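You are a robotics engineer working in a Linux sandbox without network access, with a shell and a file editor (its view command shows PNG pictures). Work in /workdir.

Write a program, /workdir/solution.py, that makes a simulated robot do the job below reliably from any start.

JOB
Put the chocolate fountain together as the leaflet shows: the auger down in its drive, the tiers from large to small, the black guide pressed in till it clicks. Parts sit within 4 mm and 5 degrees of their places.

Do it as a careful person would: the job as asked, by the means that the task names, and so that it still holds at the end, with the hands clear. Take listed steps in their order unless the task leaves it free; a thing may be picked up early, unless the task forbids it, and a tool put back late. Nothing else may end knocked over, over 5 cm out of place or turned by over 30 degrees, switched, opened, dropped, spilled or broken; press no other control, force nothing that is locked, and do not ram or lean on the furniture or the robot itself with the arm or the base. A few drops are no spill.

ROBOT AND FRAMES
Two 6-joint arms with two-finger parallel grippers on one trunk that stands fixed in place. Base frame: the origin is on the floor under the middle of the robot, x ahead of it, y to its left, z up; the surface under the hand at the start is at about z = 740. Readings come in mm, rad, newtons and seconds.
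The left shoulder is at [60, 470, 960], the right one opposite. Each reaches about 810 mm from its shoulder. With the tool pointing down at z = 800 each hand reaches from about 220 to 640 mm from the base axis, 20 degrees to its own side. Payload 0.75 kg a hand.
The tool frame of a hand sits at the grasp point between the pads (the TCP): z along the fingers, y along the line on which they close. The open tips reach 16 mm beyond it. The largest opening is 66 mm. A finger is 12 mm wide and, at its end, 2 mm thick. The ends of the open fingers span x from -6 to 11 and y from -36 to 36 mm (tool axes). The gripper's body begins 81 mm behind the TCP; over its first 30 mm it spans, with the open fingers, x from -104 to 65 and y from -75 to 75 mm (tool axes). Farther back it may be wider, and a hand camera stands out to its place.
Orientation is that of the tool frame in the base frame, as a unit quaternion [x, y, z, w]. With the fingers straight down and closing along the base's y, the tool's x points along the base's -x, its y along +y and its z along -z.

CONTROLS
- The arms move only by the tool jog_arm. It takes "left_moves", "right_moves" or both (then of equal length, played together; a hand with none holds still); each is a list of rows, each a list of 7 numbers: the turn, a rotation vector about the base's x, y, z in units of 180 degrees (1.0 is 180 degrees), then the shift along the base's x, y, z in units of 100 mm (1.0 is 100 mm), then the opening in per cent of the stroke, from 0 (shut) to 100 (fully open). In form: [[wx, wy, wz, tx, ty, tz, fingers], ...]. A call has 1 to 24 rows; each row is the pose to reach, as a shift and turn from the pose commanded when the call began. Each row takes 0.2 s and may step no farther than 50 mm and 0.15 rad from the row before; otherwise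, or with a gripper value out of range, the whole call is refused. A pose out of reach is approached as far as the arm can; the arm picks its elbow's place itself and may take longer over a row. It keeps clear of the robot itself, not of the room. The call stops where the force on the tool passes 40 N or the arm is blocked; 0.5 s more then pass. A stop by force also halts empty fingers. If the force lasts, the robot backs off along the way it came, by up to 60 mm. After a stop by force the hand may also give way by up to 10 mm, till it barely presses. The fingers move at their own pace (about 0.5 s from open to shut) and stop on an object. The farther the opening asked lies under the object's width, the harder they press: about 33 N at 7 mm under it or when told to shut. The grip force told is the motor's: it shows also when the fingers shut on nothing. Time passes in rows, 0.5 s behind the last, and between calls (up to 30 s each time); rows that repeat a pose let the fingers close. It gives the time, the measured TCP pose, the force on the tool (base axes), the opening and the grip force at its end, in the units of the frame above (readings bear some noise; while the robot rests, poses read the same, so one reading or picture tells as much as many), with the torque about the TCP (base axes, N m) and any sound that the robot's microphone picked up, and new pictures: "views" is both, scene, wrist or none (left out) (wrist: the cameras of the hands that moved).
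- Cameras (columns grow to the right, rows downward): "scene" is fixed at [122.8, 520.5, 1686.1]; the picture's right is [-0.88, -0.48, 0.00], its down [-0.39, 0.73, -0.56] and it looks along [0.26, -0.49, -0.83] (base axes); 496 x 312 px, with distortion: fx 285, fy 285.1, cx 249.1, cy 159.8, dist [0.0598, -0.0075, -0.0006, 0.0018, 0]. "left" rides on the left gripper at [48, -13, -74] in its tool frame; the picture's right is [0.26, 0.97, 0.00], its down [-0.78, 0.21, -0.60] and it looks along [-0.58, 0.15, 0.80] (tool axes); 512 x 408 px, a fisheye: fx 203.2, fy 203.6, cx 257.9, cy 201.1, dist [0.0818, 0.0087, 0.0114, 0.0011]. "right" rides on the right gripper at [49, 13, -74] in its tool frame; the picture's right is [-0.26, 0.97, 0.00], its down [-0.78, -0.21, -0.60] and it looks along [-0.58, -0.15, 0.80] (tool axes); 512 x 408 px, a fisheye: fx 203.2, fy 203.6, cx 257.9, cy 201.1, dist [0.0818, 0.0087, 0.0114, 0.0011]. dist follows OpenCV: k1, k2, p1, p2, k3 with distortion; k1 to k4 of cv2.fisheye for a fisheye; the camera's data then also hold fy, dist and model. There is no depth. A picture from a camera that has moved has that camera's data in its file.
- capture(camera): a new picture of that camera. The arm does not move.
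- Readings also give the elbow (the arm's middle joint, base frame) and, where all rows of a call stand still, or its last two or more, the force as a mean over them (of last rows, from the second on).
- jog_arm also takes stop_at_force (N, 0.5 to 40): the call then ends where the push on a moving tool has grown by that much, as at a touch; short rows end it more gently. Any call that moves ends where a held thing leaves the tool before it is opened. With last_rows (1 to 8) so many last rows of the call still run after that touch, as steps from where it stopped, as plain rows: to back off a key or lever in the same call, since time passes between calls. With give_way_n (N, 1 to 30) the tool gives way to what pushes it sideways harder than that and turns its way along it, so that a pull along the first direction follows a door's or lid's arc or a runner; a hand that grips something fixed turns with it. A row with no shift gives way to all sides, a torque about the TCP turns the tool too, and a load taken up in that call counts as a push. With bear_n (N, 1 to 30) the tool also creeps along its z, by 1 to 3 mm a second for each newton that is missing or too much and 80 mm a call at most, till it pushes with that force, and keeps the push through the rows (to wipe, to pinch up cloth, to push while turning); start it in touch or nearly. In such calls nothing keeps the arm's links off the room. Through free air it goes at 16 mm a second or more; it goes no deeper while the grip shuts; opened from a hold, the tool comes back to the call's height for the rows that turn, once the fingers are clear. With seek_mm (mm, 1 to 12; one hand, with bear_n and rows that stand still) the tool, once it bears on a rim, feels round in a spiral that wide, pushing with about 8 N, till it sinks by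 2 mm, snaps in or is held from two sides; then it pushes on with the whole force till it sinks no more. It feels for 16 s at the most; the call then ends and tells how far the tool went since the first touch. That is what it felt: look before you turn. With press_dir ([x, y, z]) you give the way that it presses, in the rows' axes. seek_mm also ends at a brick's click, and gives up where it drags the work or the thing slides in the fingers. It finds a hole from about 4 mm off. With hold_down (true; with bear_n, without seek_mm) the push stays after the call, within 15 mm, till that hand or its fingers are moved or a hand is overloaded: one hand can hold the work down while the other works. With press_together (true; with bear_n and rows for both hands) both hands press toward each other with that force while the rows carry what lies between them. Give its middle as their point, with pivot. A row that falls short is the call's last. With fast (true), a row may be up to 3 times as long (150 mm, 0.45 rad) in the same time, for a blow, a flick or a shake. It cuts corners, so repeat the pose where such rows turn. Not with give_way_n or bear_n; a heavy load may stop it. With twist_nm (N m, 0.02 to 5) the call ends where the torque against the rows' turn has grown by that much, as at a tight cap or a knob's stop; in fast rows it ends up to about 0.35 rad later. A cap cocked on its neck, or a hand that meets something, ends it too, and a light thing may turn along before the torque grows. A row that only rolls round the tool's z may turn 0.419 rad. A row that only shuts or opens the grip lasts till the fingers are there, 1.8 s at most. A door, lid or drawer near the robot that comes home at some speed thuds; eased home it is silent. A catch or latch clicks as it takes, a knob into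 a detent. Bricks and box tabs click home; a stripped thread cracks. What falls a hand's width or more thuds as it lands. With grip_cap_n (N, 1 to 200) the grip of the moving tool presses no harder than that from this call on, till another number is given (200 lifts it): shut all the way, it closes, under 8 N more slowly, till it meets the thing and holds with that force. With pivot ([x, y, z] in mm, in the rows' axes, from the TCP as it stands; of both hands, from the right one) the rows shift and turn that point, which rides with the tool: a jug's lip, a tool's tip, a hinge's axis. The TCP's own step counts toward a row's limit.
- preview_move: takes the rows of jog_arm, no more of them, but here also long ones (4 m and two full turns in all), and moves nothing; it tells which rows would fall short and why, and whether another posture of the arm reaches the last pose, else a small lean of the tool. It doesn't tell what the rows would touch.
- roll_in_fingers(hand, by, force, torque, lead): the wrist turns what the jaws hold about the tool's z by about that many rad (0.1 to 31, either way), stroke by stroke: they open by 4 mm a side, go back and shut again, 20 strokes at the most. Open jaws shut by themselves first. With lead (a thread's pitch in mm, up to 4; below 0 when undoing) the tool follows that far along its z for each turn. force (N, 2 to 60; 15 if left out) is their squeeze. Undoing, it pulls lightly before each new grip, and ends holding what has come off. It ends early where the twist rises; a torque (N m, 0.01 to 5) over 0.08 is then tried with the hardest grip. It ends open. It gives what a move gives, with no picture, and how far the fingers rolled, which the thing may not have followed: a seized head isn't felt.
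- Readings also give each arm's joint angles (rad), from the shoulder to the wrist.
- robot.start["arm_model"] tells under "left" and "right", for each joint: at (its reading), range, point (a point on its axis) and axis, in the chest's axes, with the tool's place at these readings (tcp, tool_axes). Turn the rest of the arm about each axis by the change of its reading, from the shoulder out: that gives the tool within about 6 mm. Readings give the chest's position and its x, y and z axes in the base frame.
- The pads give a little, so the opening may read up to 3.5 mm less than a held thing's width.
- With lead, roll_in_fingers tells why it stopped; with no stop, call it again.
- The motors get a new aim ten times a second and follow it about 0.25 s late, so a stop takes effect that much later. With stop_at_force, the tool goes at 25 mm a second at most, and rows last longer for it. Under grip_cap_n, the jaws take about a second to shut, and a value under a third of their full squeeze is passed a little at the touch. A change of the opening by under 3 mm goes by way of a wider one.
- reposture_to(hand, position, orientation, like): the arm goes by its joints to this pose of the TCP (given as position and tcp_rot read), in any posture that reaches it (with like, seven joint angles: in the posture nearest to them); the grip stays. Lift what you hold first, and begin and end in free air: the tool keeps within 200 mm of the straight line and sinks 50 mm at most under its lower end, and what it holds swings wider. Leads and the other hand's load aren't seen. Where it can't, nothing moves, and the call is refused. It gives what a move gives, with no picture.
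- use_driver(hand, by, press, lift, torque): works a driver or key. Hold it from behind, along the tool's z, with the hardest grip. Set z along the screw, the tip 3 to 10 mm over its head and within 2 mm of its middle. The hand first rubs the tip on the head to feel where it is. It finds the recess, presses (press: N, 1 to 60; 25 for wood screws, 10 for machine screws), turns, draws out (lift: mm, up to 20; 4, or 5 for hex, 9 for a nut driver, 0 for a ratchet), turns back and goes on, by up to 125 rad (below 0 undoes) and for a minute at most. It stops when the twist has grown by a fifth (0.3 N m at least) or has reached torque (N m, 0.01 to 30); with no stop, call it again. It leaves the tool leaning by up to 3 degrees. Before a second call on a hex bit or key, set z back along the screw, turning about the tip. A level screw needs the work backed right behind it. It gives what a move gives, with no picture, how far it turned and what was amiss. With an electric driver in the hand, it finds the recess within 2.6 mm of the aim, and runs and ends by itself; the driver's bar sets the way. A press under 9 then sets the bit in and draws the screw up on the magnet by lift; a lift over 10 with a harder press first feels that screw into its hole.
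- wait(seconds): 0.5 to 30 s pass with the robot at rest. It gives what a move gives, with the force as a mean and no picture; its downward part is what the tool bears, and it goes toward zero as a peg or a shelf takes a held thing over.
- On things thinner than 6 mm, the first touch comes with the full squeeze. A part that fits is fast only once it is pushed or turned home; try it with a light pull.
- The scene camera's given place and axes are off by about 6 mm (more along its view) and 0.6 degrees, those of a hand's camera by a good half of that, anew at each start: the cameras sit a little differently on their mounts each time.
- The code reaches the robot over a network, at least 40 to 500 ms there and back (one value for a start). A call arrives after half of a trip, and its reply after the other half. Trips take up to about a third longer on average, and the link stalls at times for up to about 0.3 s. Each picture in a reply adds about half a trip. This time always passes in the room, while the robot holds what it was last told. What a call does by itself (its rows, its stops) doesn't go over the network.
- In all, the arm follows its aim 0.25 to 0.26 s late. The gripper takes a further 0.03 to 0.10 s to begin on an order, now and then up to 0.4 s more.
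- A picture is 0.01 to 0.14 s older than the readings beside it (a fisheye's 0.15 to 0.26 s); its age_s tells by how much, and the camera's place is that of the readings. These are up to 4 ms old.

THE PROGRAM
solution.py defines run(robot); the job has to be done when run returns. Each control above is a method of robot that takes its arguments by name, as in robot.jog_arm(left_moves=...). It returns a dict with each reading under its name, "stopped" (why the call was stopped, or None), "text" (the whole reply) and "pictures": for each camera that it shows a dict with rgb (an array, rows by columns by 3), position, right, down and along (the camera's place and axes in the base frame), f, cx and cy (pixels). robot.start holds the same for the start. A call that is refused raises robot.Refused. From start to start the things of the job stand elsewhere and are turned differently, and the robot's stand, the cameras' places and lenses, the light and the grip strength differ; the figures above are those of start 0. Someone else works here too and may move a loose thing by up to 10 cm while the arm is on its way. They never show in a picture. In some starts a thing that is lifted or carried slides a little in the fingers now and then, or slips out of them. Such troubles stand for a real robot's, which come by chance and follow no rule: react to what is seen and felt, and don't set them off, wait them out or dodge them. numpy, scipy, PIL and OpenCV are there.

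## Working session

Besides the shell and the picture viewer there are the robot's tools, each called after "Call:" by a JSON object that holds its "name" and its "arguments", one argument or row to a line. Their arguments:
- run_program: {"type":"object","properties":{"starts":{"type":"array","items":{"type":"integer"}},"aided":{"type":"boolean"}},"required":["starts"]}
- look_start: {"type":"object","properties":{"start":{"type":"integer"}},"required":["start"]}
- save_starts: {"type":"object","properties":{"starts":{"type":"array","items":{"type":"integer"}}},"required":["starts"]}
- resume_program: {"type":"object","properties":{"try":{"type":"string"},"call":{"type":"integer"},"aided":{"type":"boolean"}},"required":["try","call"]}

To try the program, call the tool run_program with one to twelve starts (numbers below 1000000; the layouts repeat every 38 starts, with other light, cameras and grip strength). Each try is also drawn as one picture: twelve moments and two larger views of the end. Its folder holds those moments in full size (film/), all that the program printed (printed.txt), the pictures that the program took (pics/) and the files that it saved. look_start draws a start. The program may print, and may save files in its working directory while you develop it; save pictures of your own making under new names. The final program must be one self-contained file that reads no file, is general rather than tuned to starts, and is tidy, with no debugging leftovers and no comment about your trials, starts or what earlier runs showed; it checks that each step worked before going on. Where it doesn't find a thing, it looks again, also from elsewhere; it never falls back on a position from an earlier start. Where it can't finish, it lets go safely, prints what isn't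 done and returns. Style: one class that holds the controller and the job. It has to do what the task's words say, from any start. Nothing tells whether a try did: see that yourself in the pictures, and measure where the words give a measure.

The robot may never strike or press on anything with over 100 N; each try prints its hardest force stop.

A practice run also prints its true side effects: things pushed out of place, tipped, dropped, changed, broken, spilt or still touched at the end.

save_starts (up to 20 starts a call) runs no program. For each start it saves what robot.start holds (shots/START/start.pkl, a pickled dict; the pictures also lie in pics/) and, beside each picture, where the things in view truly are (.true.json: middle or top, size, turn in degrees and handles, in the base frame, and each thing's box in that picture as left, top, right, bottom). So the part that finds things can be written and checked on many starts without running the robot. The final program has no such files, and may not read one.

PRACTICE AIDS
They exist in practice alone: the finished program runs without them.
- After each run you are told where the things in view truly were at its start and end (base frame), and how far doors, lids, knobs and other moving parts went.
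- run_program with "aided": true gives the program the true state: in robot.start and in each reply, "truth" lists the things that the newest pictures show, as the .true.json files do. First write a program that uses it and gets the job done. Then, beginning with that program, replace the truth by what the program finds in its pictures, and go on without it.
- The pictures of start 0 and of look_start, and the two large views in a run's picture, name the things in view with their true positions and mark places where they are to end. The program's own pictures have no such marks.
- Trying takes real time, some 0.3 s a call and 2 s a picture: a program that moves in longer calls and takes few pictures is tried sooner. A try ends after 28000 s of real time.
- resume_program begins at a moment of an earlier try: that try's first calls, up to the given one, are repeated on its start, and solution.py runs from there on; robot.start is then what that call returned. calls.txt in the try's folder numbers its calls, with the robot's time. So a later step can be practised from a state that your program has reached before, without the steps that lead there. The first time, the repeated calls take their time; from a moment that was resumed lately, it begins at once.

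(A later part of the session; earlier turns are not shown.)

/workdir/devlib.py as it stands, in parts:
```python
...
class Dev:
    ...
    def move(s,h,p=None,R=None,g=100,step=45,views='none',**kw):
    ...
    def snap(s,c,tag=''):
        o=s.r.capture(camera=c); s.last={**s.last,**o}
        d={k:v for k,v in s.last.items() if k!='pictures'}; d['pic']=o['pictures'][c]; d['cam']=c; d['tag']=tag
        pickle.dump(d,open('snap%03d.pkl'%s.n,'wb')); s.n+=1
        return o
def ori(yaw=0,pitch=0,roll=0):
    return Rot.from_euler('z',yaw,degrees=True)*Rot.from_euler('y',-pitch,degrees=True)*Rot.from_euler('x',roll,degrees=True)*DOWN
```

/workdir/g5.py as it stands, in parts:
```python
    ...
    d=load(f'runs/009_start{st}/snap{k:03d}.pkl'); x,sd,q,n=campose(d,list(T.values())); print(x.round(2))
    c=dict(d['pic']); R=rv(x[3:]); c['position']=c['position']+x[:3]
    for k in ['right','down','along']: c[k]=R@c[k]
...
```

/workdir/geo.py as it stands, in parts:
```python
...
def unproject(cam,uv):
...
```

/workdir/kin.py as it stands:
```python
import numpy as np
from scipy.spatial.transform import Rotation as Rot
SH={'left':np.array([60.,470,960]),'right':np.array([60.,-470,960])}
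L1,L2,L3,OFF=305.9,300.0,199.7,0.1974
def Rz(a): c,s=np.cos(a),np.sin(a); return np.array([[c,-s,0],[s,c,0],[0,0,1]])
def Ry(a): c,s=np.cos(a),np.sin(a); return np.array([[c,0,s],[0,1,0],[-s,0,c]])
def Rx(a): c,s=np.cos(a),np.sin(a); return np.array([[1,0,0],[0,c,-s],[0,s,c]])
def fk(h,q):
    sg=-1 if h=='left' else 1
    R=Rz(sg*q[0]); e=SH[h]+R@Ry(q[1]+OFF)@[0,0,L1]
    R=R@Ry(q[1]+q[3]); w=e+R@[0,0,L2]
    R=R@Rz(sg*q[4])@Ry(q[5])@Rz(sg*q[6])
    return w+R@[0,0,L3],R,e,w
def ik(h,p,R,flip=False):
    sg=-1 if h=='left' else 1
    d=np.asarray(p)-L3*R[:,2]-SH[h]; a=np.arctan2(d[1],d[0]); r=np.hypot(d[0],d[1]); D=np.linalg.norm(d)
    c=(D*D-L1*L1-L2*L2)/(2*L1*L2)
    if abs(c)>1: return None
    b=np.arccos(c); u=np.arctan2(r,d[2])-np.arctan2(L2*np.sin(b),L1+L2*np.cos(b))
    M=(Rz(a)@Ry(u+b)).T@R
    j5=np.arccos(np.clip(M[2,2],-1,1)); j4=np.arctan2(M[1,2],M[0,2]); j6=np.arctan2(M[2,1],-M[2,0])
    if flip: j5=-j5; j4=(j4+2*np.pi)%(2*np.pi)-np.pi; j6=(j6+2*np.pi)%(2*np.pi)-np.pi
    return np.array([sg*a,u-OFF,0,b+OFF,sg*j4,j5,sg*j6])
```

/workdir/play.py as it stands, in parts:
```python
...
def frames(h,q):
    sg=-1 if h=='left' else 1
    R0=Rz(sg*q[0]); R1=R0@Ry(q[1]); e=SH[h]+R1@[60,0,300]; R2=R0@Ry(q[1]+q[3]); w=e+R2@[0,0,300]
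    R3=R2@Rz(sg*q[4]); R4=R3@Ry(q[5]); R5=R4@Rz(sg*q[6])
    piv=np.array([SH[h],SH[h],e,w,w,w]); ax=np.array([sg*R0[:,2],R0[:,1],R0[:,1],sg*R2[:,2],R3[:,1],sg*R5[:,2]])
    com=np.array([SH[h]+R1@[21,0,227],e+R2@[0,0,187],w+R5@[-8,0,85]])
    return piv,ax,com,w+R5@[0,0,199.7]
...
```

View /workdir/v/a.png

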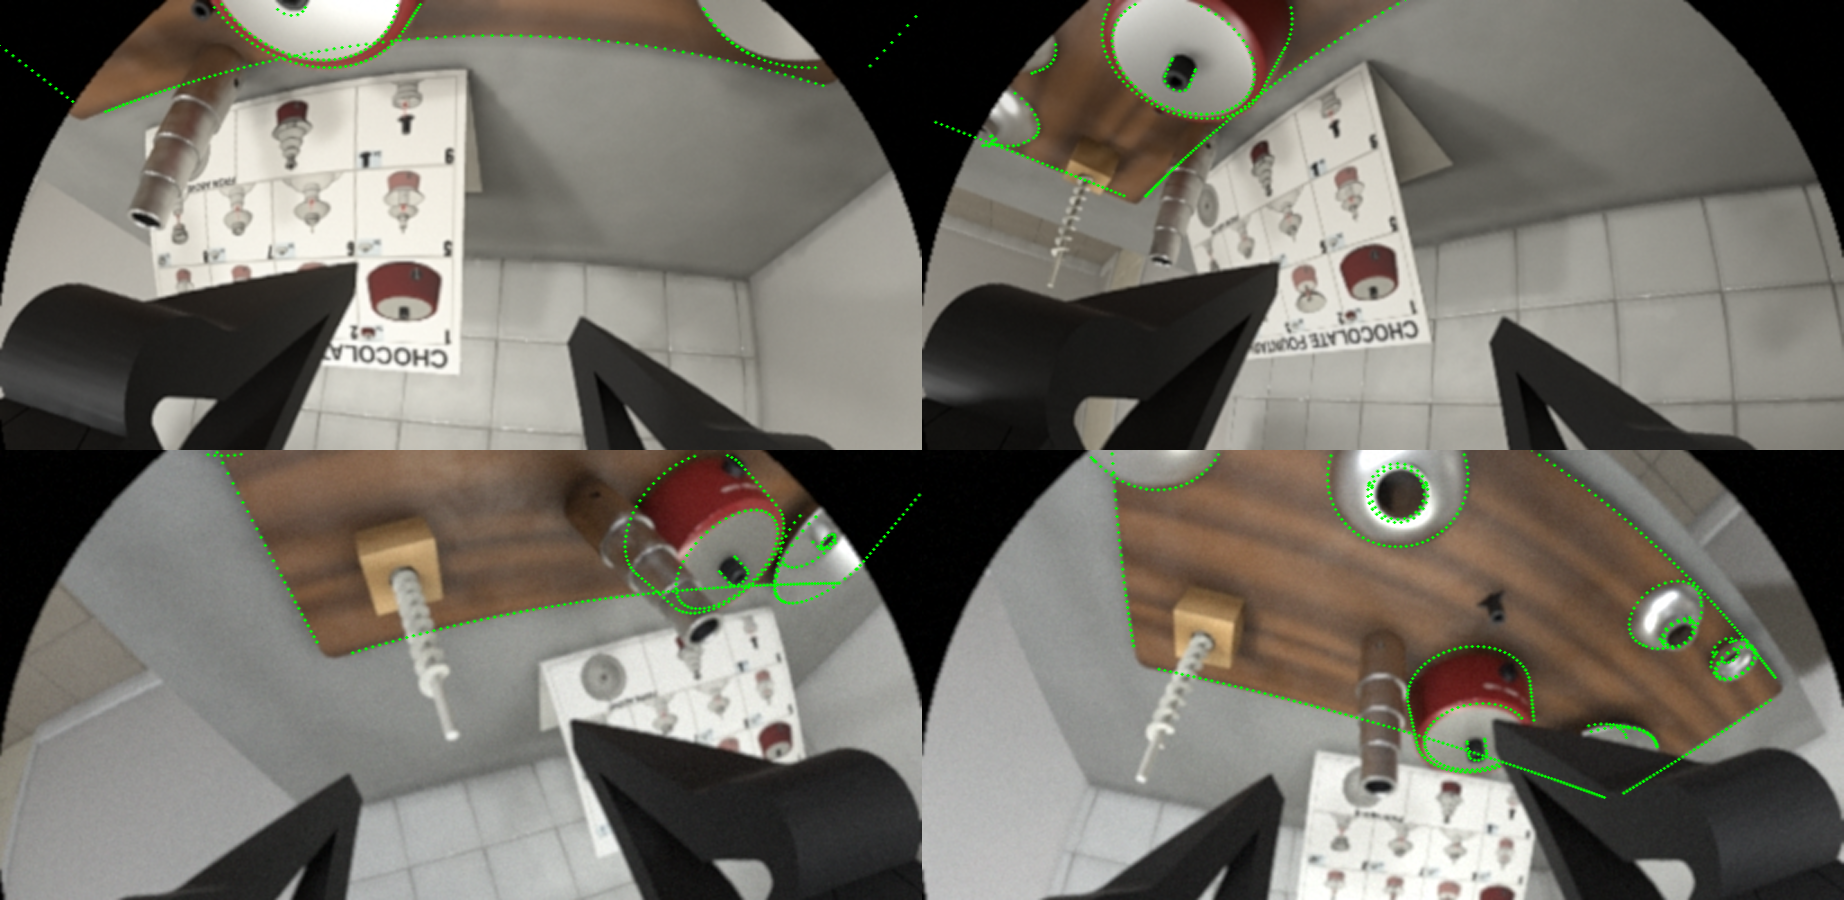

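```bash
cd /workdir; mkdir -p src
cat > src/a_head.py <<'E'
"""Assemble the chocolate fountain with two soft arms, guided by the hand cameras."""
from types import SimpleNamespace

import cv2
import numpy as np
from scipy.spatial.transform import Rotation

UP = np.array([0.0, 0.0, 1.0])
EYE = np.eye(3)


def turn(vector):
    return Rotation.from_rotvec(vector).as_matrix()


def turn_of(matrix):
    return Rotation.from_matrix(matrix).as_rotvec()


def unit(v):
    return v / (np.linalg.norm(v, axis=-1, keepdims=True) + 1e-12)


def pose(rotation=EYE, position=(0, 0, 0)):
    out = np.eye(4)
    out[:3, :3], out[:3, 3] = rotation, position
    return out


def carry(frame, points):
    return np.asarray(points) @ frame[:3, :3].T + frame[:3, 3]


def local(frame, points):
    return (np.asarray(points) - frame[:3, 3]) @ frame[:3, :3]


def shifted(frame, shift):
    return pose(frame[:3, :3], frame[:3, 3] + shift)


def twisted(frame, twist):
    """The frame, shifted by twist[:3] and turned about its own origin by twist[3:]."""
    return pose(turn(twist[3:]) @ frame[:3, :3], frame[:3, 3] + twist[:3])


def twists(frame, axes, centre):
    """Columns of the twists of a frame that turns about the given axes through centre."""
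    axes = np.atleast_2d(axes)
    return np.hstack([np.cross(axes, frame[:3, 3] - centre), axes]).T


def slides(directions):
    directions = np.atleast_2d(directions)
    return np.hstack([directions, 0 * directions]).T
E
cat > src/c_vision.py <<'E'


# ---------------------------------------------------------------- cameras and outline fitting

def project(shot, points):
    d = local(shot.frame, points)
    x, y, z, k = d[..., 0], d[..., 1], d[..., 2], shot.dist
    if shot.fisheye:
        r = np.hypot(x, y) + 1e-9
        t = np.minimum(np.arctan2(r, z), 1.5)
        t2 = t * t
        s = t * (1 + t2 * (k[0] + t2 * (k[1] + t2 * (k[2] + t2 * k[3])))) / r
        u, v = x * s, y * s
    else:
        a, b = np.clip(x / np.maximum(z, 1), -1.5, 1.5), np.clip(y / np.maximum(z, 1), -1.5, 1.5)
        r2 = a * a + b * b
        s = 1 + r2 * (k[0] + r2 * (k[1] + r2 * k[4]))
        u = a * s + 2 * k[2] * a * b + k[3] * (r2 + 2 * a * a)
        v = b * s + k[2] * (r2 + 2 * b * b) + 2 * k[3] * a * b
    return np.stack([u, v], -1) * shot.focal + shot.centre


def make_shot(picture):
    axes = np.array([picture["right"], picture["down"], picture["along"]], float).T
    rgb = np.asarray(picture["rgb"])[..., :3]
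    shot = SimpleNamespace(
        frame=pose(Rotation.from_matrix(axes).as_matrix(), picture["position"]), rgb=rgb,
        fisheye=picture.get("model") == "fisheye", dist=np.asarray(picture["dist"], float),
        focal=np.array([picture["f"], picture.get("fy", picture["f"])]),
        centre=np.array([picture["cx"], picture["cy"]]), free={})
    shot.image = cv2.GaussianBlur(np.sqrt(rgb.astype(np.float32) / 255 + 0.02), (0, 0), 0.6)
    rows, columns = np.mgrid[:rgb.shape[0], :rgb.shape[1]]
    shot.clear = np.hypot(columns - shot.centre[0], rows - shot.centre[1]) < (246 if shot.fisheye else 1e4)
    shot.clear[:2] = shot.clear[-2:] = shot.clear[:, :2] = shot.clear[:, -2:] = False
    return shot


def lookup(image, pixels):
    """The nearest pixels of an image; those outside take the value at its border."""
    ij = np.rint(pixels).astype(int)
    return image[np.clip(ij[..., 1], 0, image.shape[0] - 1), np.clip(ij[..., 0], 0, image.shape[1] - 1)]


def hidden(profile, points, eye):
    """Which points a solid of revolution hides from the eye (all in the solid's frame)."""
    length = np.linalg.norm(eye - points, axis=1, keepdims=True)
    d = (eye - points) / length
    step = np.diff(profile, axis=0)
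    dz = np.where(np.abs(step[:, 1]) < 1e-3, 1e-3, step[:, 1])
    u0, u1 = (points[:, 2:] - profile[:-1, 1]) / dz, d[:, 2:] / dz
    r0, r1 = profile[:-1, 0] + step[:, 0] * u0, step[:, 0] * u1
    a = (d[:, :2] ** 2).sum(1, keepdims=True) - r1 * r1 + 1e-12
    b = (points[:, :2] * d[:, :2]).sum(1, keepdims=True) - r0 * r1
    square = b * b - a * ((points[:, :2] ** 2).sum(1, keepdims=True) - r0 * r0)
    out = np.zeros(len(points), bool)
    for sign in (-1, 1):
        t = (sign * np.sqrt(np.maximum(square, 0)) - b) / a
        u = u0 + u1 * t
        out |= ((square > 0) & (t > 0.05) & (t < length) & (u >= 0) & (u <= 1)).any(1)
    return out


def outline(shape, eye, step):
    """Points, tangents and outward normals of the edges that a shape shows to the eye."""
    found = [np.zeros((0, 9))]
    if shape.profile is not None:
        r, z = shape.profile.T
        along = unit(np.diff(shape.profile, axis=0))
        nr, nz = along[:, 1], -along[:, 0]
        reach, facing = np.hypot(*eye[:2]) + 1e-9, np.arctan2(eye[1], eye[0])
        level = nr * r[:-1] + nz * (z[:-1] - eye[2])
        for i in range(len(r) - 1):
            if i and r[i] > 0.5 and shape.marks[i] >= 0:
                a = np.linspace(0, 2 * np.pi, max(10, int(2 * np.pi * r[i] / step)), endpoint=False)
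                below, above = (nr[j] * reach * np.cos(a) > level[j] for j in (i - 1, i))
                a = a[(below != above) | (below & (shape.marks[i] > 0))] + facing
                c, s, m = np.cos(a), np.sin(a), unit(np.array([nr[i - 1] + nr[i], nz[i - 1] + nz[i]]))
                found.append(np.c_[r[i] * c, r[i] * s, z[i] + 0 * a, -s, c, 0 * a, m[0] * c, m[0] * s, m[1] + 0 * a])
            if abs(nr[i]) * reach > abs(level[i]) and shape.marks[i] > -2:
                count = int(round(np.hypot(r[i + 1] - r[i], z[i + 1] - z[i]) / step))
                f = np.tile((np.arange(count) + 0.5) / max(count, 1), 2)
                a = facing + np.repeat([-1, 1], count) * np.arccos(level[i] / (nr[i] * reach))
                c, s, radius = np.cos(a), np.sin(a), r[i] + f * (r[i + 1] - r[i])
                found.append(np.c_[radius * c, radius * s, z[i] + f * (z[i + 1] - z[i]), along[i, 0] * c,
                                   along[i, 0] * s, along[i, 1] + 0 * a, nr[i] * c, nr[i] * s, nz[i] + 0 * a])
    for start, end in shape.wires(eye) if shape.wires else ():
        count = max(1, int(round(np.linalg.norm(end - start) / step)))
        f = (np.arange(count)[:, None] + 0.5) / count
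        found.append(np.c_[start + f * (end - start), np.tile(unit(end - start), (count, 1)), np.zeros((count, 3))])
    return np.split(np.vstack(found), 3, axis=1)


def visible_edges(shot, frame, body, bodies, spacing):
    """The edges of a body, standing at frame, that the shot can show."""
    eye = shot.frame[:3, 3]
    eye_in_body = local(frame, eye)
    distance = max(np.linalg.norm(eye_in_body - body.shape.middle), 60)
    points, tangents, normals = outline(body.shape, eye_in_body, spacing * distance / shot.focal[0])
    lifted = carry(frame, points + 0.3 * normals)
    seen = lookup(shot.clear, project(shot, lifted))
    for other in bodies:
        if other.shape.profile is not None and seen.any():
            seen[seen] = ~hidden(other.shape.profile, local(other.frame, lifted[seen]), local(other.frame, eye))
    return carry(frame, points[seen]), tangents[seen] @ frame[:3, :3].T


def edge_strength(shot, pixels, normals, offsets):
    """The change of colour across each edge point, at the given offsets along its normal."""
    grid = np.r_[offsets[0] - 0.5, offsets, offsets[-1] + 0.5]
    line = pixels[:, None] + grid[None, :, None] * normals[:, None]
    side = (normals[:, ::-1] * [-1, 1])[:, None]
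    colour = 0
    for k in (-1, 0, 1):
        at = (line + k * side).astype(np.float32)
        colour = colour + cv2.remap(shot.image, at[..., 0], at[..., 1], cv2.INTER_CUBIC,
                                    borderMode=cv2.BORDER_REPLICATE) / 3
    return np.sqrt(((colour[:, 2:] - colour[:, :-2]) ** 2).mean(-1))


def edge_tables(strength, offsets, spread):
    """For each edge point and offset: how well nearby image edges support it, and where they lie."""
    middle, before, after = strength[:, 1:-1], strength[:, :-2], strength[:, 2:]
    weight = ((middle > before) & (middle >= after)) * middle ** 2 / (middle ** 2 + 0.022 ** 2)
    place = offsets[1:-1] + 0.5 * np.clip((after - before) / (2 * (2 * middle - before - after) + 1e-9), -0.5, 0.5)
    kernel = np.exp(-0.5 * ((offsets[1:-1, None] - offsets) / spread) ** 2)
    total = weight @ kernel
    return total / (total + 0.3) * 1.3, (weight * place) @ kernel / (total + 1e-9)


def fit_outlines(shots, bodies, search=0.0, starts=150, spacing=3.0):
    """Move shots and bodies so that the bodies' edges lie on those of the pictures.

    Each has `free`, a dict of named 6 x n matrices: its twists per standard deviation of
    unknowns that it may share with others. `search` is the farthest shift tried, in pixels.
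    Frames are changed in place; each body gets `support`, the share of its edges that was found.
    """
    things, slots, size = shots + bodies, {}, 0
    for thing in things:
        for name, columns in thing.free.items():
            if name not in slots:
                slots[name] = slice(size, size + columns.shape[1])
                size += columns.shape[1]
    bases, origins = {}, [thing.frame for thing in things]
    for thing in things:
        bases[id(thing)] = np.zeros((6, size))
        for name, columns in thing.free.items():
            bases[id(thing)][:, slots[name]] = columns
    x, information = np.zeros(size), np.eye(size)
    rounds = [(search, (4, 2.5, 1.5, 1))] * (search > 8) + [(min(search, 8), (2, 1.3, 0.9))] * (search > 0)
    for number, (span, spreads) in enumerate(rounds + [(0, (1.2, 0.8)), (0, (0.7, 0.6))]):
        offsets = np.arange(-np.ceil(span) - 4, np.ceil(span) + 4.1, 0.5)
        rows, strengths, owners = [], [], []
        for shot in shots:
            for index, body in enumerate(bodies):
                if getattr(body, "only", None) not in (None, shot):
                    continue
                points, tangents = visible_edges(shot, body.frame, body, bodies, spacing * (1.5 if span > 8 else 1))
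                if len(points) == 0:
                    continue
                pixels = project(shot, points)
                slope = np.stack([project(shot, points + 0.01 * e) - pixels for e in EYE], -1) / 0.01
                normals = unit(np.einsum("nij,nj->ni", slope, tangents))[:, ::-1] * [1, -1]
                g = np.einsum("ni,nij->nj", normals, slope)
                rows.append(np.c_[g, np.cross(points - body.frame[:3, 3], g)] @ bases[id(body)]
                            - np.c_[g, np.cross(points - shot.frame[:3, 3], g)] @ bases[id(shot)])
                strengths.append(edge_strength(shot, pixels, normals, offsets))
                owners.append(np.full(len(points), index))
        if not rows:
            owners, support = np.zeros(0, int), np.zeros((1, 0))
            break
        slope, strength, owners = np.vstack(rows), np.vstack(strengths), np.concatenate(owners)
        steps = np.zeros((1, size))
        if span:
            steps = np.random.default_rng(number).normal(size=(starts // (number + 1), size))
            steps[0] = 0
            steps /= np.maximum(1, 1.3 * np.percentile(np.abs(steps @ slope.T), 90, axis=1) / span)[:, None]
        for spread in spreads:
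            weights, places = edge_tables(strength, offsets, spread)
            share = 1 / (0.6 + spread) ** 2
            for _ in range(5):
                now = steps @ slope.T
                at = np.arange(len(slope)), np.clip(np.rint(2 * (now - offsets[0])).astype(int), 0, len(offsets) - 1)
                support = weights[at]
                information = slope.T @ (slope * (support.mean(0) * share + 1e-4)[:, None]) + np.eye(size)
                pull = (support * np.clip(places[at] - now, -2 * spread, 2 * spread) * share) @ slope - x - steps
                steps = steps + np.linalg.solve(information, pull.T).T * (1.3 if span else 1.0)
            order = np.argsort(0.5 * ((x + steps) ** 2).sum(1) - 0.5 * support.sum(1))
            steps, support = steps[order[:max(1, len(order) // 2)]], support[order]
        x = x + steps[0]
        for thing, origin in zip(things, origins):
            thing.frame = twisted(origin, bases[id(thing)] @ x)
    for index, body in enumerate(bodies):
        body.count = int((owners == index).sum())
        body.support = float(support[0, owners == index].mean()) if body.count else 0.0
    spread = np.linalg.inv(information)
    return SimpleNamespace(value={name: x[at] for name, at in slots.items()},
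                           spread={name: spread[at, at] for name, at in slots.items()},
                           score=float(support[0].sum() - x @ x))
E
cat > src/b_shapes.py <<'E'


# ---------------------------------------------------------------- the parts (mm)

def solid(*rows, wires=None):
    """A solid of revolution from rows of (radius, height, mark), going up its outside.

    Mark 1: the circle shows as a line; 0: only as a silhouette; -1: never; -2: nor does the next face.
    """
    rows = np.array(rows, float)
    return SimpleNamespace(profile=rows[:, :2], marks=rows[:, 2], wires=wires, radius=rows[:, 0].max(),
                           height=rows[:, 1].max(), middle=UP * rows[:, 1].max() / 2)


def tier(radius, height, bore, shoulder):
    collar = bore + 2.6
    return solid((bore, shoulder - 3, -2), (radius - 1, 0, -2), (radius, 0.5, 1),
                 (0.2 * collar + 0.8 * radius, 0.5 * shoulder, 0), (0.5 * (collar + radius), 0.79 * shoulder, 0),
                 (collar, shoulder, -1), (collar, height, 1), (bore, height, 1), (bore, shoulder - 3, -1))


def board_edges(eye):
    for axis, length, width in ((0, 420, 180), (1, 180, 420)):
        for side in (-1, 1):
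            middle = side * width * EYE[1 - axis] - UP * (14 if side * eye[1 - axis] > width else 1)
            yield middle - (length - 25) * EYE[axis], middle + (length - 25) * EYE[axis]


SHAPES = {
    "board": SimpleNamespace(profile=None, wires=board_edges, middle=0 * UP),
    "base": solid((0, 3, -2), (79, 3, 0), (69.4, 72, 0), (62, 75, 0), (60, 75, 1), (10.3, 75, 0), (10.3, 96, 0),
                  (9.3, 97, 0), (0, 97, -1)),
    "basin": solid((11, 0, -2), (60, 0, 0), (97, 37, 0), (96.5, 38, 1), (60, 1.6, 1), (13.5, 1.6, -1),
                   (13.5, 21.6, 0), (11, 21.6, 1), (11, 0, -1)),
    "large": tier(71, 41, 22.7, 28),
    "middle": tier(57, 37, 19.6, 25),
    "small": tier(43, 34, 16.5, 22),
    "crown": solid((14, 0, -2), (16, 0, 0), (16, 7, 0), (27, 17, 0), (27, 28, 1), (25, 28, 1), (25, 18, -1),
                   (11.6, 13.7, 1), (11.6, 10, -1)),
}
E
cat > lib.py <<'E'
# dev: load all src parts into one namespace
import glob as _g, pickle, json
for _f in sorted(_g.glob('/workdir/src/[a-y]_*.py')): exec(compile(open(_f).read(),_f,'exec'))
np.set_printoptions(linewidth=200,suppress=True,precision=1)
NAMES={'fountain base':'base','fountain basin':'basin','fountain column':'column','fountain auger':'auger','large tier':'large','middle tier':'middle','small tier':'small','fountain crown':'crown','auger guide':'guide','walnut serving board':'board','auger holder':'holder','fountain leaflet':'leaflet'}
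def load(f): return pickle.load(open(f,'rb'))
def save(f,im): cv2.imwrite(f,im[...,::-1])
def truth(st):
    T={}
    for c in ['scene','left','right']:
        for t in json.load(open(f'/workdir/shots/{st%38}/pics/000_{c}.true.json'))['things']: T[NAMES[t['name']]]=t
    return T
def tile(ims,cols):
    while len(ims)%cols: ims=ims+[0*ims[0]]
    return np.vstack([np.hstack(ims[k:k+cols]) for k in range(0,len(ims),cols)])
def dark_mask(shot):
    g=cv2.GaussianBlur(shot.rgb.max(2),(0,0),1.5)<62
    g=cv2.morphologyEx(g.astype(np.uint8),cv2.MORPH_OPEN,np.ones((7,7),np.uint8))
    n,lab=cv2.connectedComponents(g); keep=set(lab[330:].ravel()); keep.discard(0)
    shot.clear&=cv2.dilate(np.isin(lab,list(keep)).astype(np.uint8),np.ones((7,7),np.uint8))==0
def overlay(shot,bodies,size=600,focus=None,pad=15,gamma=0.7,box=None,spacing=4,flip=True):
    cols=[(0,255,0),(255,0,255),(0,255,255),(255,255,0),(255,80,0),(0,100,255)]
    U=[project(shot,visible_edges(shot,b.frame,b,bodies,spacing)[0]) if getattr(b,'only',None) in (None,shot) else np.zeros((0,2)) for b in bodies]
    if box is not None: c,half=np.array(box[:2]),box[2]
    elif focus is None or not sum(len(U[i]) for i in focus): c,half=np.array(shot.rgb.shape[1::-1])/2,shot.rgb.shape[1]/2
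    else: uv=np.vstack([U[i] for i in focus]); c=(uv.min(0)+uv.max(0))/2; half=(uv.max(0)-uv.min(0)).max()/2+pad
    s=size/(2*half)*(-1 if flip and shot.fisheye else 1); A=np.array([[s,0,size/2-s*c[0]],[0,s,size/2-s*c[1]]])
    im=cv2.warpAffine((255*(shot.rgb/255.)**gamma).astype(np.uint8),A,(size,size),flags=cv2.INTER_CUBIC)
    for k,uv in enumerate(U):
        for p in uv@A[:,:2].T+A[:,2]: cv2.circle(im,(int(p[0]*16),int(p[1]*16)),17,cols[k%6],-1,cv2.LINE_AA,4)
    return im
E
cat > g6.py <<'E'
from lib import *; import glob,time,sys
from play import frames,grav
out=[]
for st in [4,12,20]:
  T=truth(st)
  def mk(): return [SimpleNamespace(shape=SHAPES[n],frame=pose(turn(UP*np.radians(t['yaw'])),t['centre'][:2]+[754]),free={}) for n,t in T.items() if n in SHAPES]
  shots=[]; B=mk()
  for k,f in enumerate(sorted(glob.glob(f'runs/009_start{st}/snap*.pkl'))):
    d=load(f); s=make_shot(d['pic']); dark_mask(s); s.f0=s.frame; s.d=d
    s.free={k:np.diag([8,8,8,.05,.05,.05])}; r=fit_outlines([s],B,40,400)
    n=sum(b.count for b in B); sup=sum(b.count*b.support for b in B)/max(n,1)
    if n>250: shots.append(s); s.sup=sup; s.k=k
  for b,n in zip(B,[n for n in T if n in SHAPES]): b.free={n:np.c_[slides(EYE[:2]*.4),twists(b.frame,UP*.006,b.frame[:3,3])]}
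  for s in shots: s.keep=(s.focal,s.dist.copy(),s.frame)
  for df,dk in [(0,0),(.01,0),(-.01,0),(0,.01),(0,-.01),(.005,-.007),(-.005,.007),(0,0)]:
    for s in shots: s.focal=s.keep[0]*(1+df); s.dist=s.keep[1]+[dk,0,0,0]; s.frame=s.keep[2]
    r=fit_outlines(shots,B); r=fit_outlines(shots,B); print(st,df,dk,round(r.score),len(shots))
  print({n:round(b.support,2) for b,n in zip(B,[n for n in T if n in SHAPES])},r.value['board'])
  for s in shots:
    h=s.d['cam']; out.append(dict(st=st,h=h,q=np.array(s.d[h+'_joint angles']),x=np.r_[s.frame[:3,3]-s.f0[:3,3],turn_of(s.frame[:3,:3]@s.f0[:3,:3].T)],sd=np.sqrt(np.diag(r.spread[s.k]))*[8,8,8,.05,.05,.05],qual=s.sup,cam=s.f0[:3,3],s=s.d['tag']))
pickle.dump(out,open('campose.pkl','wb'))
E
time python3 g6.py; python3 g3.py | cut -c1-220 | grep -v "'gsign'\]\|'flex'\]"
```

```text
4 0 0 8496 24
4 0.01 0 8511 24
4 -0.01 0 8407 24
4 0 0.01 8428 24
4 0 -0.01 8373 24
4 0.005 -0.007 8516 24
4 -0.005 0.007 8454 24
4 0 0 8515 24
{'base': 0.74, 'basin': 0.73, 'large': 0.63, 'middle': 0.62, 'small': 0.65, 'crown': 0.7, 'board': 0.84} [-0.28  0.02  0.  ]
12 0 0 10268 27
12 0.01 0 10252 27
12 -0.01 0 10222 27
12 0 0.01 10077 27
12 0 -0.01 10246 27
12 0.005 -0.007 10291 27
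12 -0.005 0.007 10153 27
12 0 0 10266 27
{'base': 0.77, 'basin': 0.72, 'large': 0.67, 'middle': 0.58, 'small': 0.55, 'crown': 0.7, 'board': 0.81} [-0.25 -0.13  0.01]
20 0 0 7076 21
20 0.01 0 7089 21
20 -0.01 0 7035 21
20 0 0.01 6979 21
20 0 -0.01 7071 21
20 0.005 -0.007 7100 21
20 -0.005 0.007 7013 21
20 0 0 7066 21
{'base': 0.69, 'basin': 0.73, 'large': 0.62, 'middle': 0.54, 'small': 0.57, 'crown': 0.59, 'board': 0.83} [-0.18 -0.12 -0.01]
4 left 12
   [] pos 1.3 ang 0.15 [ 0.9 -0.6  1.  -2.9 -0.4  2.8] []
   ['dir'] pos 1.2 ang 0.12 [ 0.9 -0.7  1.1 -2.9 -0.4  2.8] [-0.1 -0.1 -0.1 -0.1 -0.2 -0. ]
   ['gain'] pos 1.3 ang 0.13 [ 0.9 -0.6  0.7 -2.8 -0.1  2.7] [-0.1  0.1  0.1 -0.2  0.1 -0.2]
   ['flex', 'gsign', 'dir', 'gain', 'base'] pos 1.1 ang 0.09  [-0.   0.8  0.3 -0.2  0.  -0.   0.1 -0.1 -0.1 -0.1 -0.1 -0.2 -0.1 -0.   0.  -0.1  0.1 -0.  -0.1  0.6 -0.1 -0.2  0.  -0.4 -0.2]
4 right 11
   [] pos 2.9 ang 0.30 [-0.7  1.2 -1.2  1.5  3.  -6. ] []
   ['dir'] pos 2.8 ang 0.28 [-0.7  1.2 -1.2  1.4  2.9 -6. ] [-0.1 -0.1 -0.2 -0.1 -0.2 -0.2]
   ['gain'] pos 2.6 ang 0.28 [-0.6  1.6 -1.3  1.2  2.6 -5.9] [-0.1 -0.6 -0.2  0.4  0.1  0.1]
   ['flex', 'gsign', 'dir', 'gain', 'base'] pos 2.3 ang 0.18  [ 0.3 -0.3 -0.   0.2  0.2  0.6  0.3 -0.1 -0.2 -0.2 -0.1 -0.2 -0.1 -0.  -0.7 -0.4  0.3  0.2  0.1  0.9  0.4  0.7  1.5 -0.6 -0.1]
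12 left 14
   [] pos 3.4 ang 0.40 [ 0.4  0.   0.6 -0.7 -1.3 -2.7] []
   ['dir'] pos 2.5 ang 0.27 [ 0.3 -0.2  0.5 -0.7 -1.4 -2.8] [-0.3 -0.8 -0.5 -0.5 -0.4 -0.4]
   ['gain'] pos 3.3 ang 0.38 [ 0.5  0.2  0.8 -0.8 -1.7 -2.6] [-0.2 -0.2 -0.1  0.3 -0.1  0.2]
   ['flex', 'gsign', 'dir', 'gain', 'base'] pos 1.4 ang 0.18  [-0.4 -0.4  0.1 -0.7 -0.   0.3 -0.  -0.4 -0.8 -0.6 -0.5 -0.5 -0.4 -0.1 -0.5 -0.5  0.6 -0.3  0.2 -2.3  1.2 -0.   0.7 -0.2 -0. ]
12 right 13
   [] pos 3.5 ang 0.58 [-0.1  0.8 -1.2  0.4  1.1  1.5] []
   ['dir'] pos 2.5 ang 0.38 [-0.   0.8 -1.1  0.6  1.   1.4] [-0.3 -0.7 -0.6 -0.4 -0.2 -0.5]
   ['gain'] pos 3.4 ang 0.54 [ 0.2  1.2 -1.8  0.2  1.2  1.7] [-0.4 -0.1  0.3 -0.3 -0.6 -0.3]
   ['flex', 'gsign', 'dir', 'gain', 'base'] pos 2.3 ang 0.29  [-0.  -0.7 -0.4 -0.1  0.1  0.4 -0.  -0.3 -0.6 -0.6 -0.5 -0.3 -0.5 -0.2 -0.   0.2 -0.4 -0.2 -0.3 -0.5 -0.2  0.1  0.5  1.8  0. ]
20 left 10
   [] pos 3.7 ang 0.51 [-0.9  0.2 -0.4  3.   0.4 -2.8] []
   ['dir'] pos 2.0 ang 0.21 [-1.   0.  -0.5  2.8  0.3 -2.6] [-0.3 -0.9 -0.7 -0.4 -0.5 -0.4]
   ['gain'] pos 3.7 ang 0.50 [-0.9  0.  -0.2  3.1  0.4 -2.8] [-0.2 -0.1 -0.2 -0.3  0.   0. ]
   ['flex', 'gsign', 'dir', 'gain', 'base'] pos 1.1 ang 0.13  [ 0.1  0.2 -0.2 -0.   0.1  0.2  0.  -0.3 -1.  -0.7 -0.4 -0.5 -0.4 -0.  -0.4 -0.2 -0.2  0.1 -0.2  0.6  1.1  0.1 -1.  -0.2  0.1]
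20 right 11
   [] pos 4.7 ang 0.63 [ 0.   0.   0.2  0.  -2.3 -0. ] []
   ['dir'] pos 4.2 ang 0.48 [ 0.1 -0.1  0.4 -0.2 -2.5 -0. ] [-0.2 -0.7 -0.3 -0.7 -0.4 -0.4]
   ['gain'] pos 4.5 ang 0.60 [ 0.   0.4 -0.5  0.1 -2.  -0.2] [ 0.  -0.7 -0.4  0.2 -0.1 -0.3]
   ['flex', 'gsign', 'dir', 'gain', 'base'] pos 3.4 ang 0.38  [-0.7 -0.4  0.1 -0.9  0.2 -0.3  0.1 -0.3 -0.7 -0.3 -0.6 -0.5 -0.5  0.1 -1.  -0.8  0.3 -0.8 -0.3 -3.  -0.6  0.4 -0.3  0.2 -0. ]
real	1m19.270s
user	1m57.431s
sys	0m0.676s
```

```bash
cd /workdir
cat > solution.py <<'E'
import sys; sys.path.insert(0,'/workdir')
from devlib import *
from kin import *
def run(robot):
    d=Dev(robot); h='left'; log=[]
    d.move('right',[300,-300,1100],ori())
    R=ori(-38,35); p=np.array([470,170,960.])
    o=robot.reposture_to(hand=h,position=list(p+[0,0,60]),orientation=list(R.as_quat()))
    qc=ik(h,p+[0,0,60],R.as_matrix())
    def go(qs):
        nonlocal qc
        p0,R0=fk(h,qc)[:2]; rows=[]
        for q1 in qs:
            p1,R1=fk(h,q1)[:2]; rows.append(list(Rot.from_matrix(R1@R0.T).as_rotvec()/np.pi)+list((p1-p0)/100)+[100])
        d.last=robot.jog_arm(left_moves=rows); qc=qs[-1].copy()
    q=ik(h,p,R.as_matrix()); go([(q+qc)/2,q]); d.snap(h,qc.copy())
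    for j,steps in [(1,[-12]*7+[12]*7),(0,[5]*3+[-4]*6+[4]*5),(3,[10]*3+[-8]*6),(5,[10]*3+[-8]*5)]:
        for s in steps:
            q1=qc.copy(); q1[j]+=s/1000; go([q1]); d.snap(h,qc.copy())
E
```

```text
(no output)
```

Call:
{"name": "run_program", "arguments": {
  "starts": [20]
}}

```text
start 20: the program ran to its end; ended at 43 s after 94 calls; force stops 0; side effects: none; picture: runs/010_start20/film.png
truly, at the start (base frame, mm): fountain base middle [520.0, 129.0, 802.0], turned -89.0 degrees; fountain basin middle [521.0, 367.0, 773.0], turned -163.0 degrees; fountain column middle [499.0, -1.0, 846.0], turned -61.0 degrees; fountain auger middle [522.0, -186.0, 861.0], turned -89.0 degrees; large tier middle [333.0, -266.0, 775.0], turned 157.0 degrees; middle tier middle [334.0, -56.0, 772.0], turned -61.0 degrees; small tier middle [303.0, 256.0, 771.0], turned -171.0 degrees; fountain crown middle [281.0, 369.0, 768.0], turned -8.0 degrees; auger guide middle [396.0, 77.0, 771.0], turned 61.0 degrees; auger holder middle [522.0, -186.0, 776.0], turned -89.0 degrees; walnut serving board middle [440.0, 127.0, 747.0], turned -89.0 degrees
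truly, at the end (base frame, mm): fountain base middle [520.0, 129.0, 802.0], turned -89.0 degrees; fountain basin middle [521.0, 367.0, 773.0], turned -163.0 degrees; fountain column middle [499.0, -1.0, 846.0], turned -61.0 degrees; fountain auger middle [522.0, -186.0, 861.0], turned -89.0 degrees; large tier middle [333.0, -266.0, 775.0], turned 157.0 degrees; middle tier middle [334.0, -56.0, 772.0], turned -61.0 degrees; small tier middle [303.0, 256.0, 771.0], turned -171.0 degrees; fountain crown middle [281.0, 369.0, 768.0], turned -8.0 degrees; auger guide middle [396.0, 77.0, 771.0], turned 61.0 degrees; walnut serving board middle [440.0, 127.0, 747.0], turned -89.0 degrees; fountain leaflet middle [794.0, 204.0, 873.0], turned -81.0 degrees; auger holder middle [522.0, -186.0, 776.0], turned -89.0 degrees
```

```bash
cd /workdir; cat > g7.py <<'E'
from lib import *; import glob
from play import frames,grav
T=truth(20); I=[0,1,3,4,5,6]
B=[SimpleNamespace(shape=SHAPES[n],frame=pose(turn(UP*np.radians(t['yaw'])),t['centre'][:2]+[754]),free={}) for n,t in T.items() if n in SHAPES]
fs=sorted(glob.glob(sorted(glob.glob('runs/*_start20'))[-1]+'/snap*.pkl')); js=[1]*15+[0]*14+[2]*9+[4]*8
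prev=None
for k,f in enumerate(fs):
    d=load(f); s=make_shot(d['pic']); dark_mask(s); f0=s.frame; q=np.array(d['left_joint angles'])
    if prev is not None: s.frame=f0@prev
    s.free={k:np.diag([8,8,8,.05,.05,.05])}; fit_outlines([s],B,40 if k==0 else 12,400); prev=np.linalg.inv(f0)@s.frame
    piv,ax,com,p=frames('left',q); j=js[k]
    if k==0 or js[k-1]!=j: ref=last if k else (s.frame,q,d['tag']); print('joint',j)
    t=np.array([520,129,840.]); v=np.cross(ax[j],t-piv[j]); mv=carry(s.frame@np.linalg.inv(ref[0]),t)-t
    print('  cmd %4.0f read %4.0f true %5.1f  rest %.1f'%(1000*(d['tag']-ref[2])[I][j],1000*(q-ref[1])[I][j],1000*mv@v/(v@v),np.linalg.norm(mv-v*(mv@v)/(v@v))),(1000*(q-ref[1])[I]).round().astype(int))
    last=(s.frame,q,d['tag'])
E
python3 g7.py
```

```text
joint 1
  cmd    0 read    0 true  -0.0  rest 0.0 [0 0 0 0 0 0]
  cmd  -12 read    0 true  12.2  rest 2.1 [  0   0   1 -11  -2   4]
  cmd  -24 read    0 true  12.3  rest 0.7 [ 2  0  3 -7 -3  5]
  cmd  -36 read    0 true  13.0  rest 2.0 [  2   0   5 -13  -3   9]
  cmd  -48 read  -12 true   3.3  rest 1.0 [  2 -12   5  -9  -3  11]
  cmd  -60 read  -22 true  -7.4  rest 1.7 [  4 -22   5 -16  -3  14]
  cmd  -72 read  -34 true -19.2  rest 1.1 [  4 -34   5  -9  -2  12]
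  cmd  -84 read  -45 true -29.1  rest 1.4 [  4 -45   5 -13  -2  11]
  cmd  -72 read  -45 true -31.7  rest 1.0 [  4 -45   5  -6  -2   5]
  cmd  -60 read  -45 true -33.1  rest 0.4 [  2 -45   5  -6  -5   4]
  cmd  -48 read  -45 true -32.9  rest 0.6 [  2 -45   5 -11  -3   7]
  cmd  -36 read  -36 true -24.5  rest 0.5 [  2 -36   5   1  -3  -2]
  cmd  -24 read  -22 true -13.1  rest 1.1 [  2 -22   5   3  -5  -3]
  cmd  -12 read  -14 true  -3.2  rest 0.8 [  2 -14   5  -7  -5  11]
  cmd    0 read    2 true   8.8  rest 1.4 [ 2  2  5 -7 -7 11]
joint 0
  cmd    5 read    0 true  -0.1  rest 3.3 [ 0  0  0  0  0 -6]
  cmd   10 read    7 true   4.3  rest 3.8 [ 7  2  0 -6  0  1]
  cmd   15 read   12 true  10.7  rest 4.0 [12  2  0  1  0 -7]
  cmd   11 read   12 true  13.8  rest 4.1 [ 12   2   0   7   0 -13]
  cmd    7 read   11 true  10.5  rest 4.6 [11  2  0  0  4 -6]
  cmd    3 read    5 true   7.0  rest 5.6 [ 5  2  0  0  5 -9]
  cmd   -1 read    4 true   3.8  rest 4.7 [ 4  2 -2  0  2 -6]
  cmd   -5 read   -5 true  -1.2  rest 4.1 [ -5   2   0   7   0 -11]
  cmd   -9 read   -7 true  -6.0  rest 4.3 [-7  2  0  0  0 -6]
  cmd   -5 read   -7 true  -6.7  rest 4.9 [-7  2  0  3  2 -7]
  cmd   -1 read   -7 true  -5.8  rest 5.3 [-7  4  0  3  2 -7]
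  cmd    3 read   -2 true  -1.4  rest 6.3 [-2  4  0  0  5 -6]
  cmd    7 read    2 true   1.8  rest 5.6 [ 2  4  0  3  0 -9]
  cmd   11 read    7 true   6.4  rest 5.4 [ 7  4  2  1 -2 -7]
joint 2
  cmd   10 read    3 true   4.6  rest 0.9 [ 2  0  3 -5  2  7]
  cmd   20 read   12 true  13.7  rest 0.8 [ 2  0 12 -7  2  7]
  cmd   30 read   28 true  24.4  rest 0.7 [ 4  0 28 -8  0  8]
  cmd   22 read   28 true  30.0  rest 0.7 [ 4  0 28 -8  4  8]
  cmd   14 read   21 true  26.7  rest 0.2 [ 4  0 21 -3  6  1]
  cmd    6 read   10 true  16.8  rest 2.3 [ 4  0 10 -5  2  7]
  cmd   -2 read    5 true  11.4  rest 0.9 [  4   0   5 -10   6  12]
  cmd  -10 read   -4 true   2.6  rest 4.1 [ 5  1 -4  2  6 -4]
  cmd  -18 read  -12 true  -6.2  rest 4.1 [  4   1 -12  -1   6   1]
joint 4
  cmd   10 read    0 true  -2.8  rest 2.7 [ 0  0  0 -6  0  6]
  cmd   20 read   17 true   5.2  rest 2.1 [ 0  0 -2 -6 17  7]
  cmd   30 read   22 true  12.9  rest 2.5 [ 0  0 -4 -6 22  7]
  cmd   22 read   26 true  17.3  rest 1.9 [ 0  0 -4 -4 26  7]
  cmd   14 read   24 true  13.8  rest 2.2 [ 0  0 -6 -6 24  7]
  cmd    6 read    5 true  -4.4  rest 2.2 [ 0  0 -6 -4  5  7]
  cmd   -2 read   -2 true  -9.7  rest 1.8 [ 0  0 -6  0 -2  4]
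  cmd  -10 read   -7 true -16.6  rest 1.9 [ 0  0 -6 -2 -7  4]
```

```bash
cd /workdir
python3 - <<'E'
from geo import *; from lib import tile
ims=[]
for st in [1,10,35,25]:
    c=load(f'shots/{st}/start.pkl')['pictures']['scene']; im=cv2.resize(c['rgb'],None,fx=1.9,fy=1.9,interpolation=cv2.INTER_CUBIC)
    def line(a,b,col):
        uv=(project(c,np.linspace(a,b,30))+.5)*1.9-.5; cv2.polylines(im,[uv.astype(np.int32)],False,col,1,cv2.LINE_AA)
    line([160,-600,833],[160,600,833],(0,255,0)); line([60,470,833],[60,470,960],(0,255,0)); line([60,-470,833],[60,-470,960],(0,255,0))
    line([700,-600,1400],[700,600,1400],(255,0,0));line([1000,-600,740],[1000,600,740],(255,0,255));line([1000,-600,1400],[1000,600,1400],(255,0,255))
    ims.append(im)
save('v/a.png',tile(ims,2))
E
```

```text
(no output)
```

View /workdir/v/a.png

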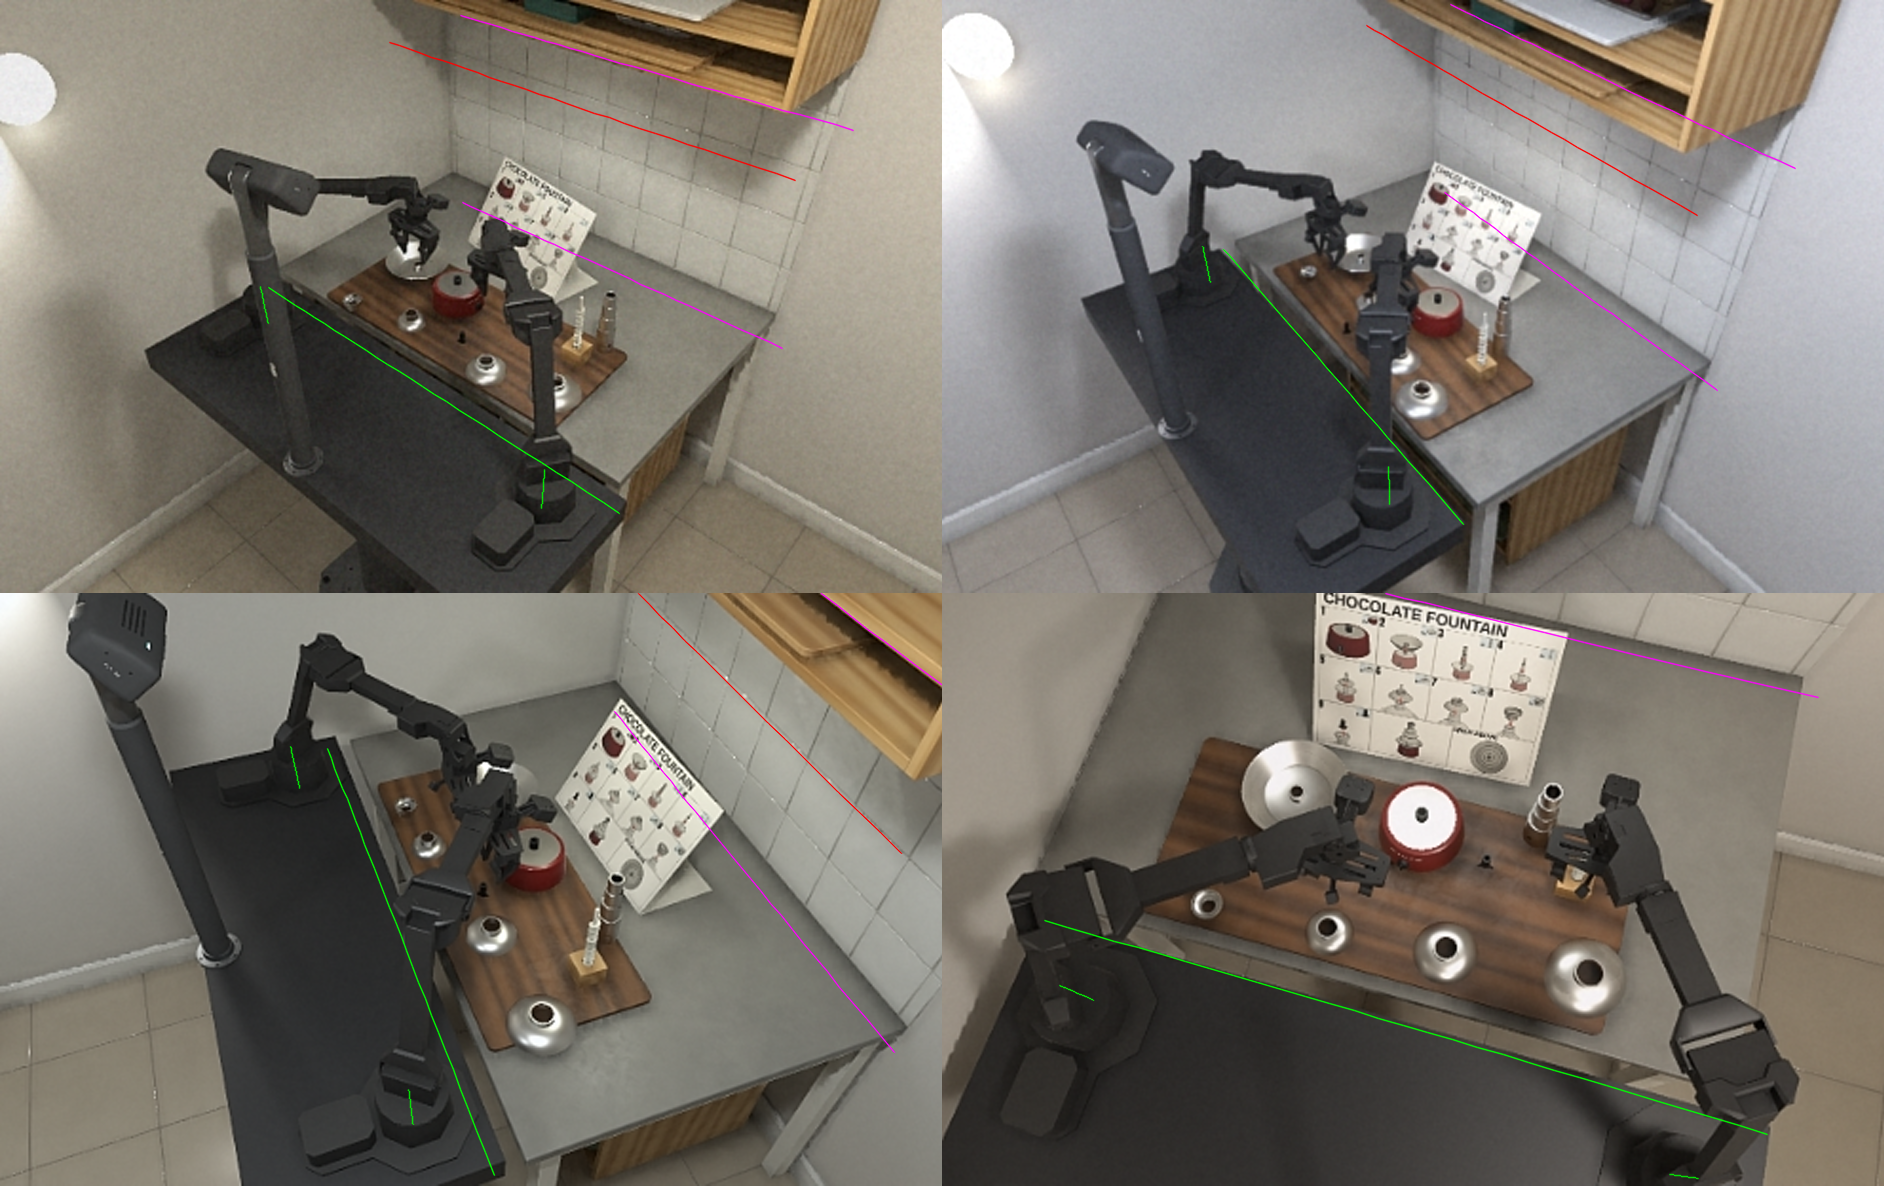

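```bash
cd /workdir
python3 - <<'E'
from geo import *; from lib import tile,Rotation
c=load('shots/1/start.pkl')['pictures']['scene']
for uv in [(455,175),(773,317),(620,487)]:
    d=unproject(c,(np.array(uv)+.5)/1.9-.5); print(c['position']+d*(740-c['position'][2])/d[2])
for st in [0,1,2]:
    s=load(f'shots/{st}/start.pkl')
    for h in ['left','right']:
        R=Rotation.from_quat(s[h+'_tcp_rot']).as_matrix(); c=s['pictures'][h]; print(h,(R.T@(c['position']-s[h+'_position'])).round(1),(R.T@c['along']).round(3),c['f'],c['cx'],c['cy'],c['age_s'])
ims=[]
for i in [3,7]:
    c=load(f'runs/007_start4/snap{i:03d}.pkl')['pic']; im=(255*(c['rgb']/255.)**.45).astype(np.uint8)[130:,:]
    im=cv2.resize(im,None,fx=3.5,fy=3.5,interpolation=cv2.INTER_CUBIC)[:800]; ims.append(im)
save('v/a.png',tile(ims,1))
E
```

```text
[1130.7  752.9  740. ]
[1113.9 -520.1  740. ]
[ 289.6 -529.4  740. ]
left [ 49. -13. -74.] [-0.6  0.2  0.8] 203.2 257.9 201.1 0.193
right [ 48.2  11.9 -74. ] [-0.6 -0.2  0.8] 203.2 257.9 201.1 0.19
left [ 49.1 -12.7 -74.2] [-0.6  0.2  0.8] 203.2 257.9 201.1 0.179
right [ 49.2  12.7 -74.3] [-0.6 -0.2  0.8] 203.2 257.9 201.1 0.194
left [ 48.7 -13.3 -74. ] [-0.6  0.2  0.8] 203.2 257.9 201.1 0.163
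right [ 47.9  12.5 -74.2] [-0.6 -0.2  0.8] 203.2 257.9 201.1 0.213
```

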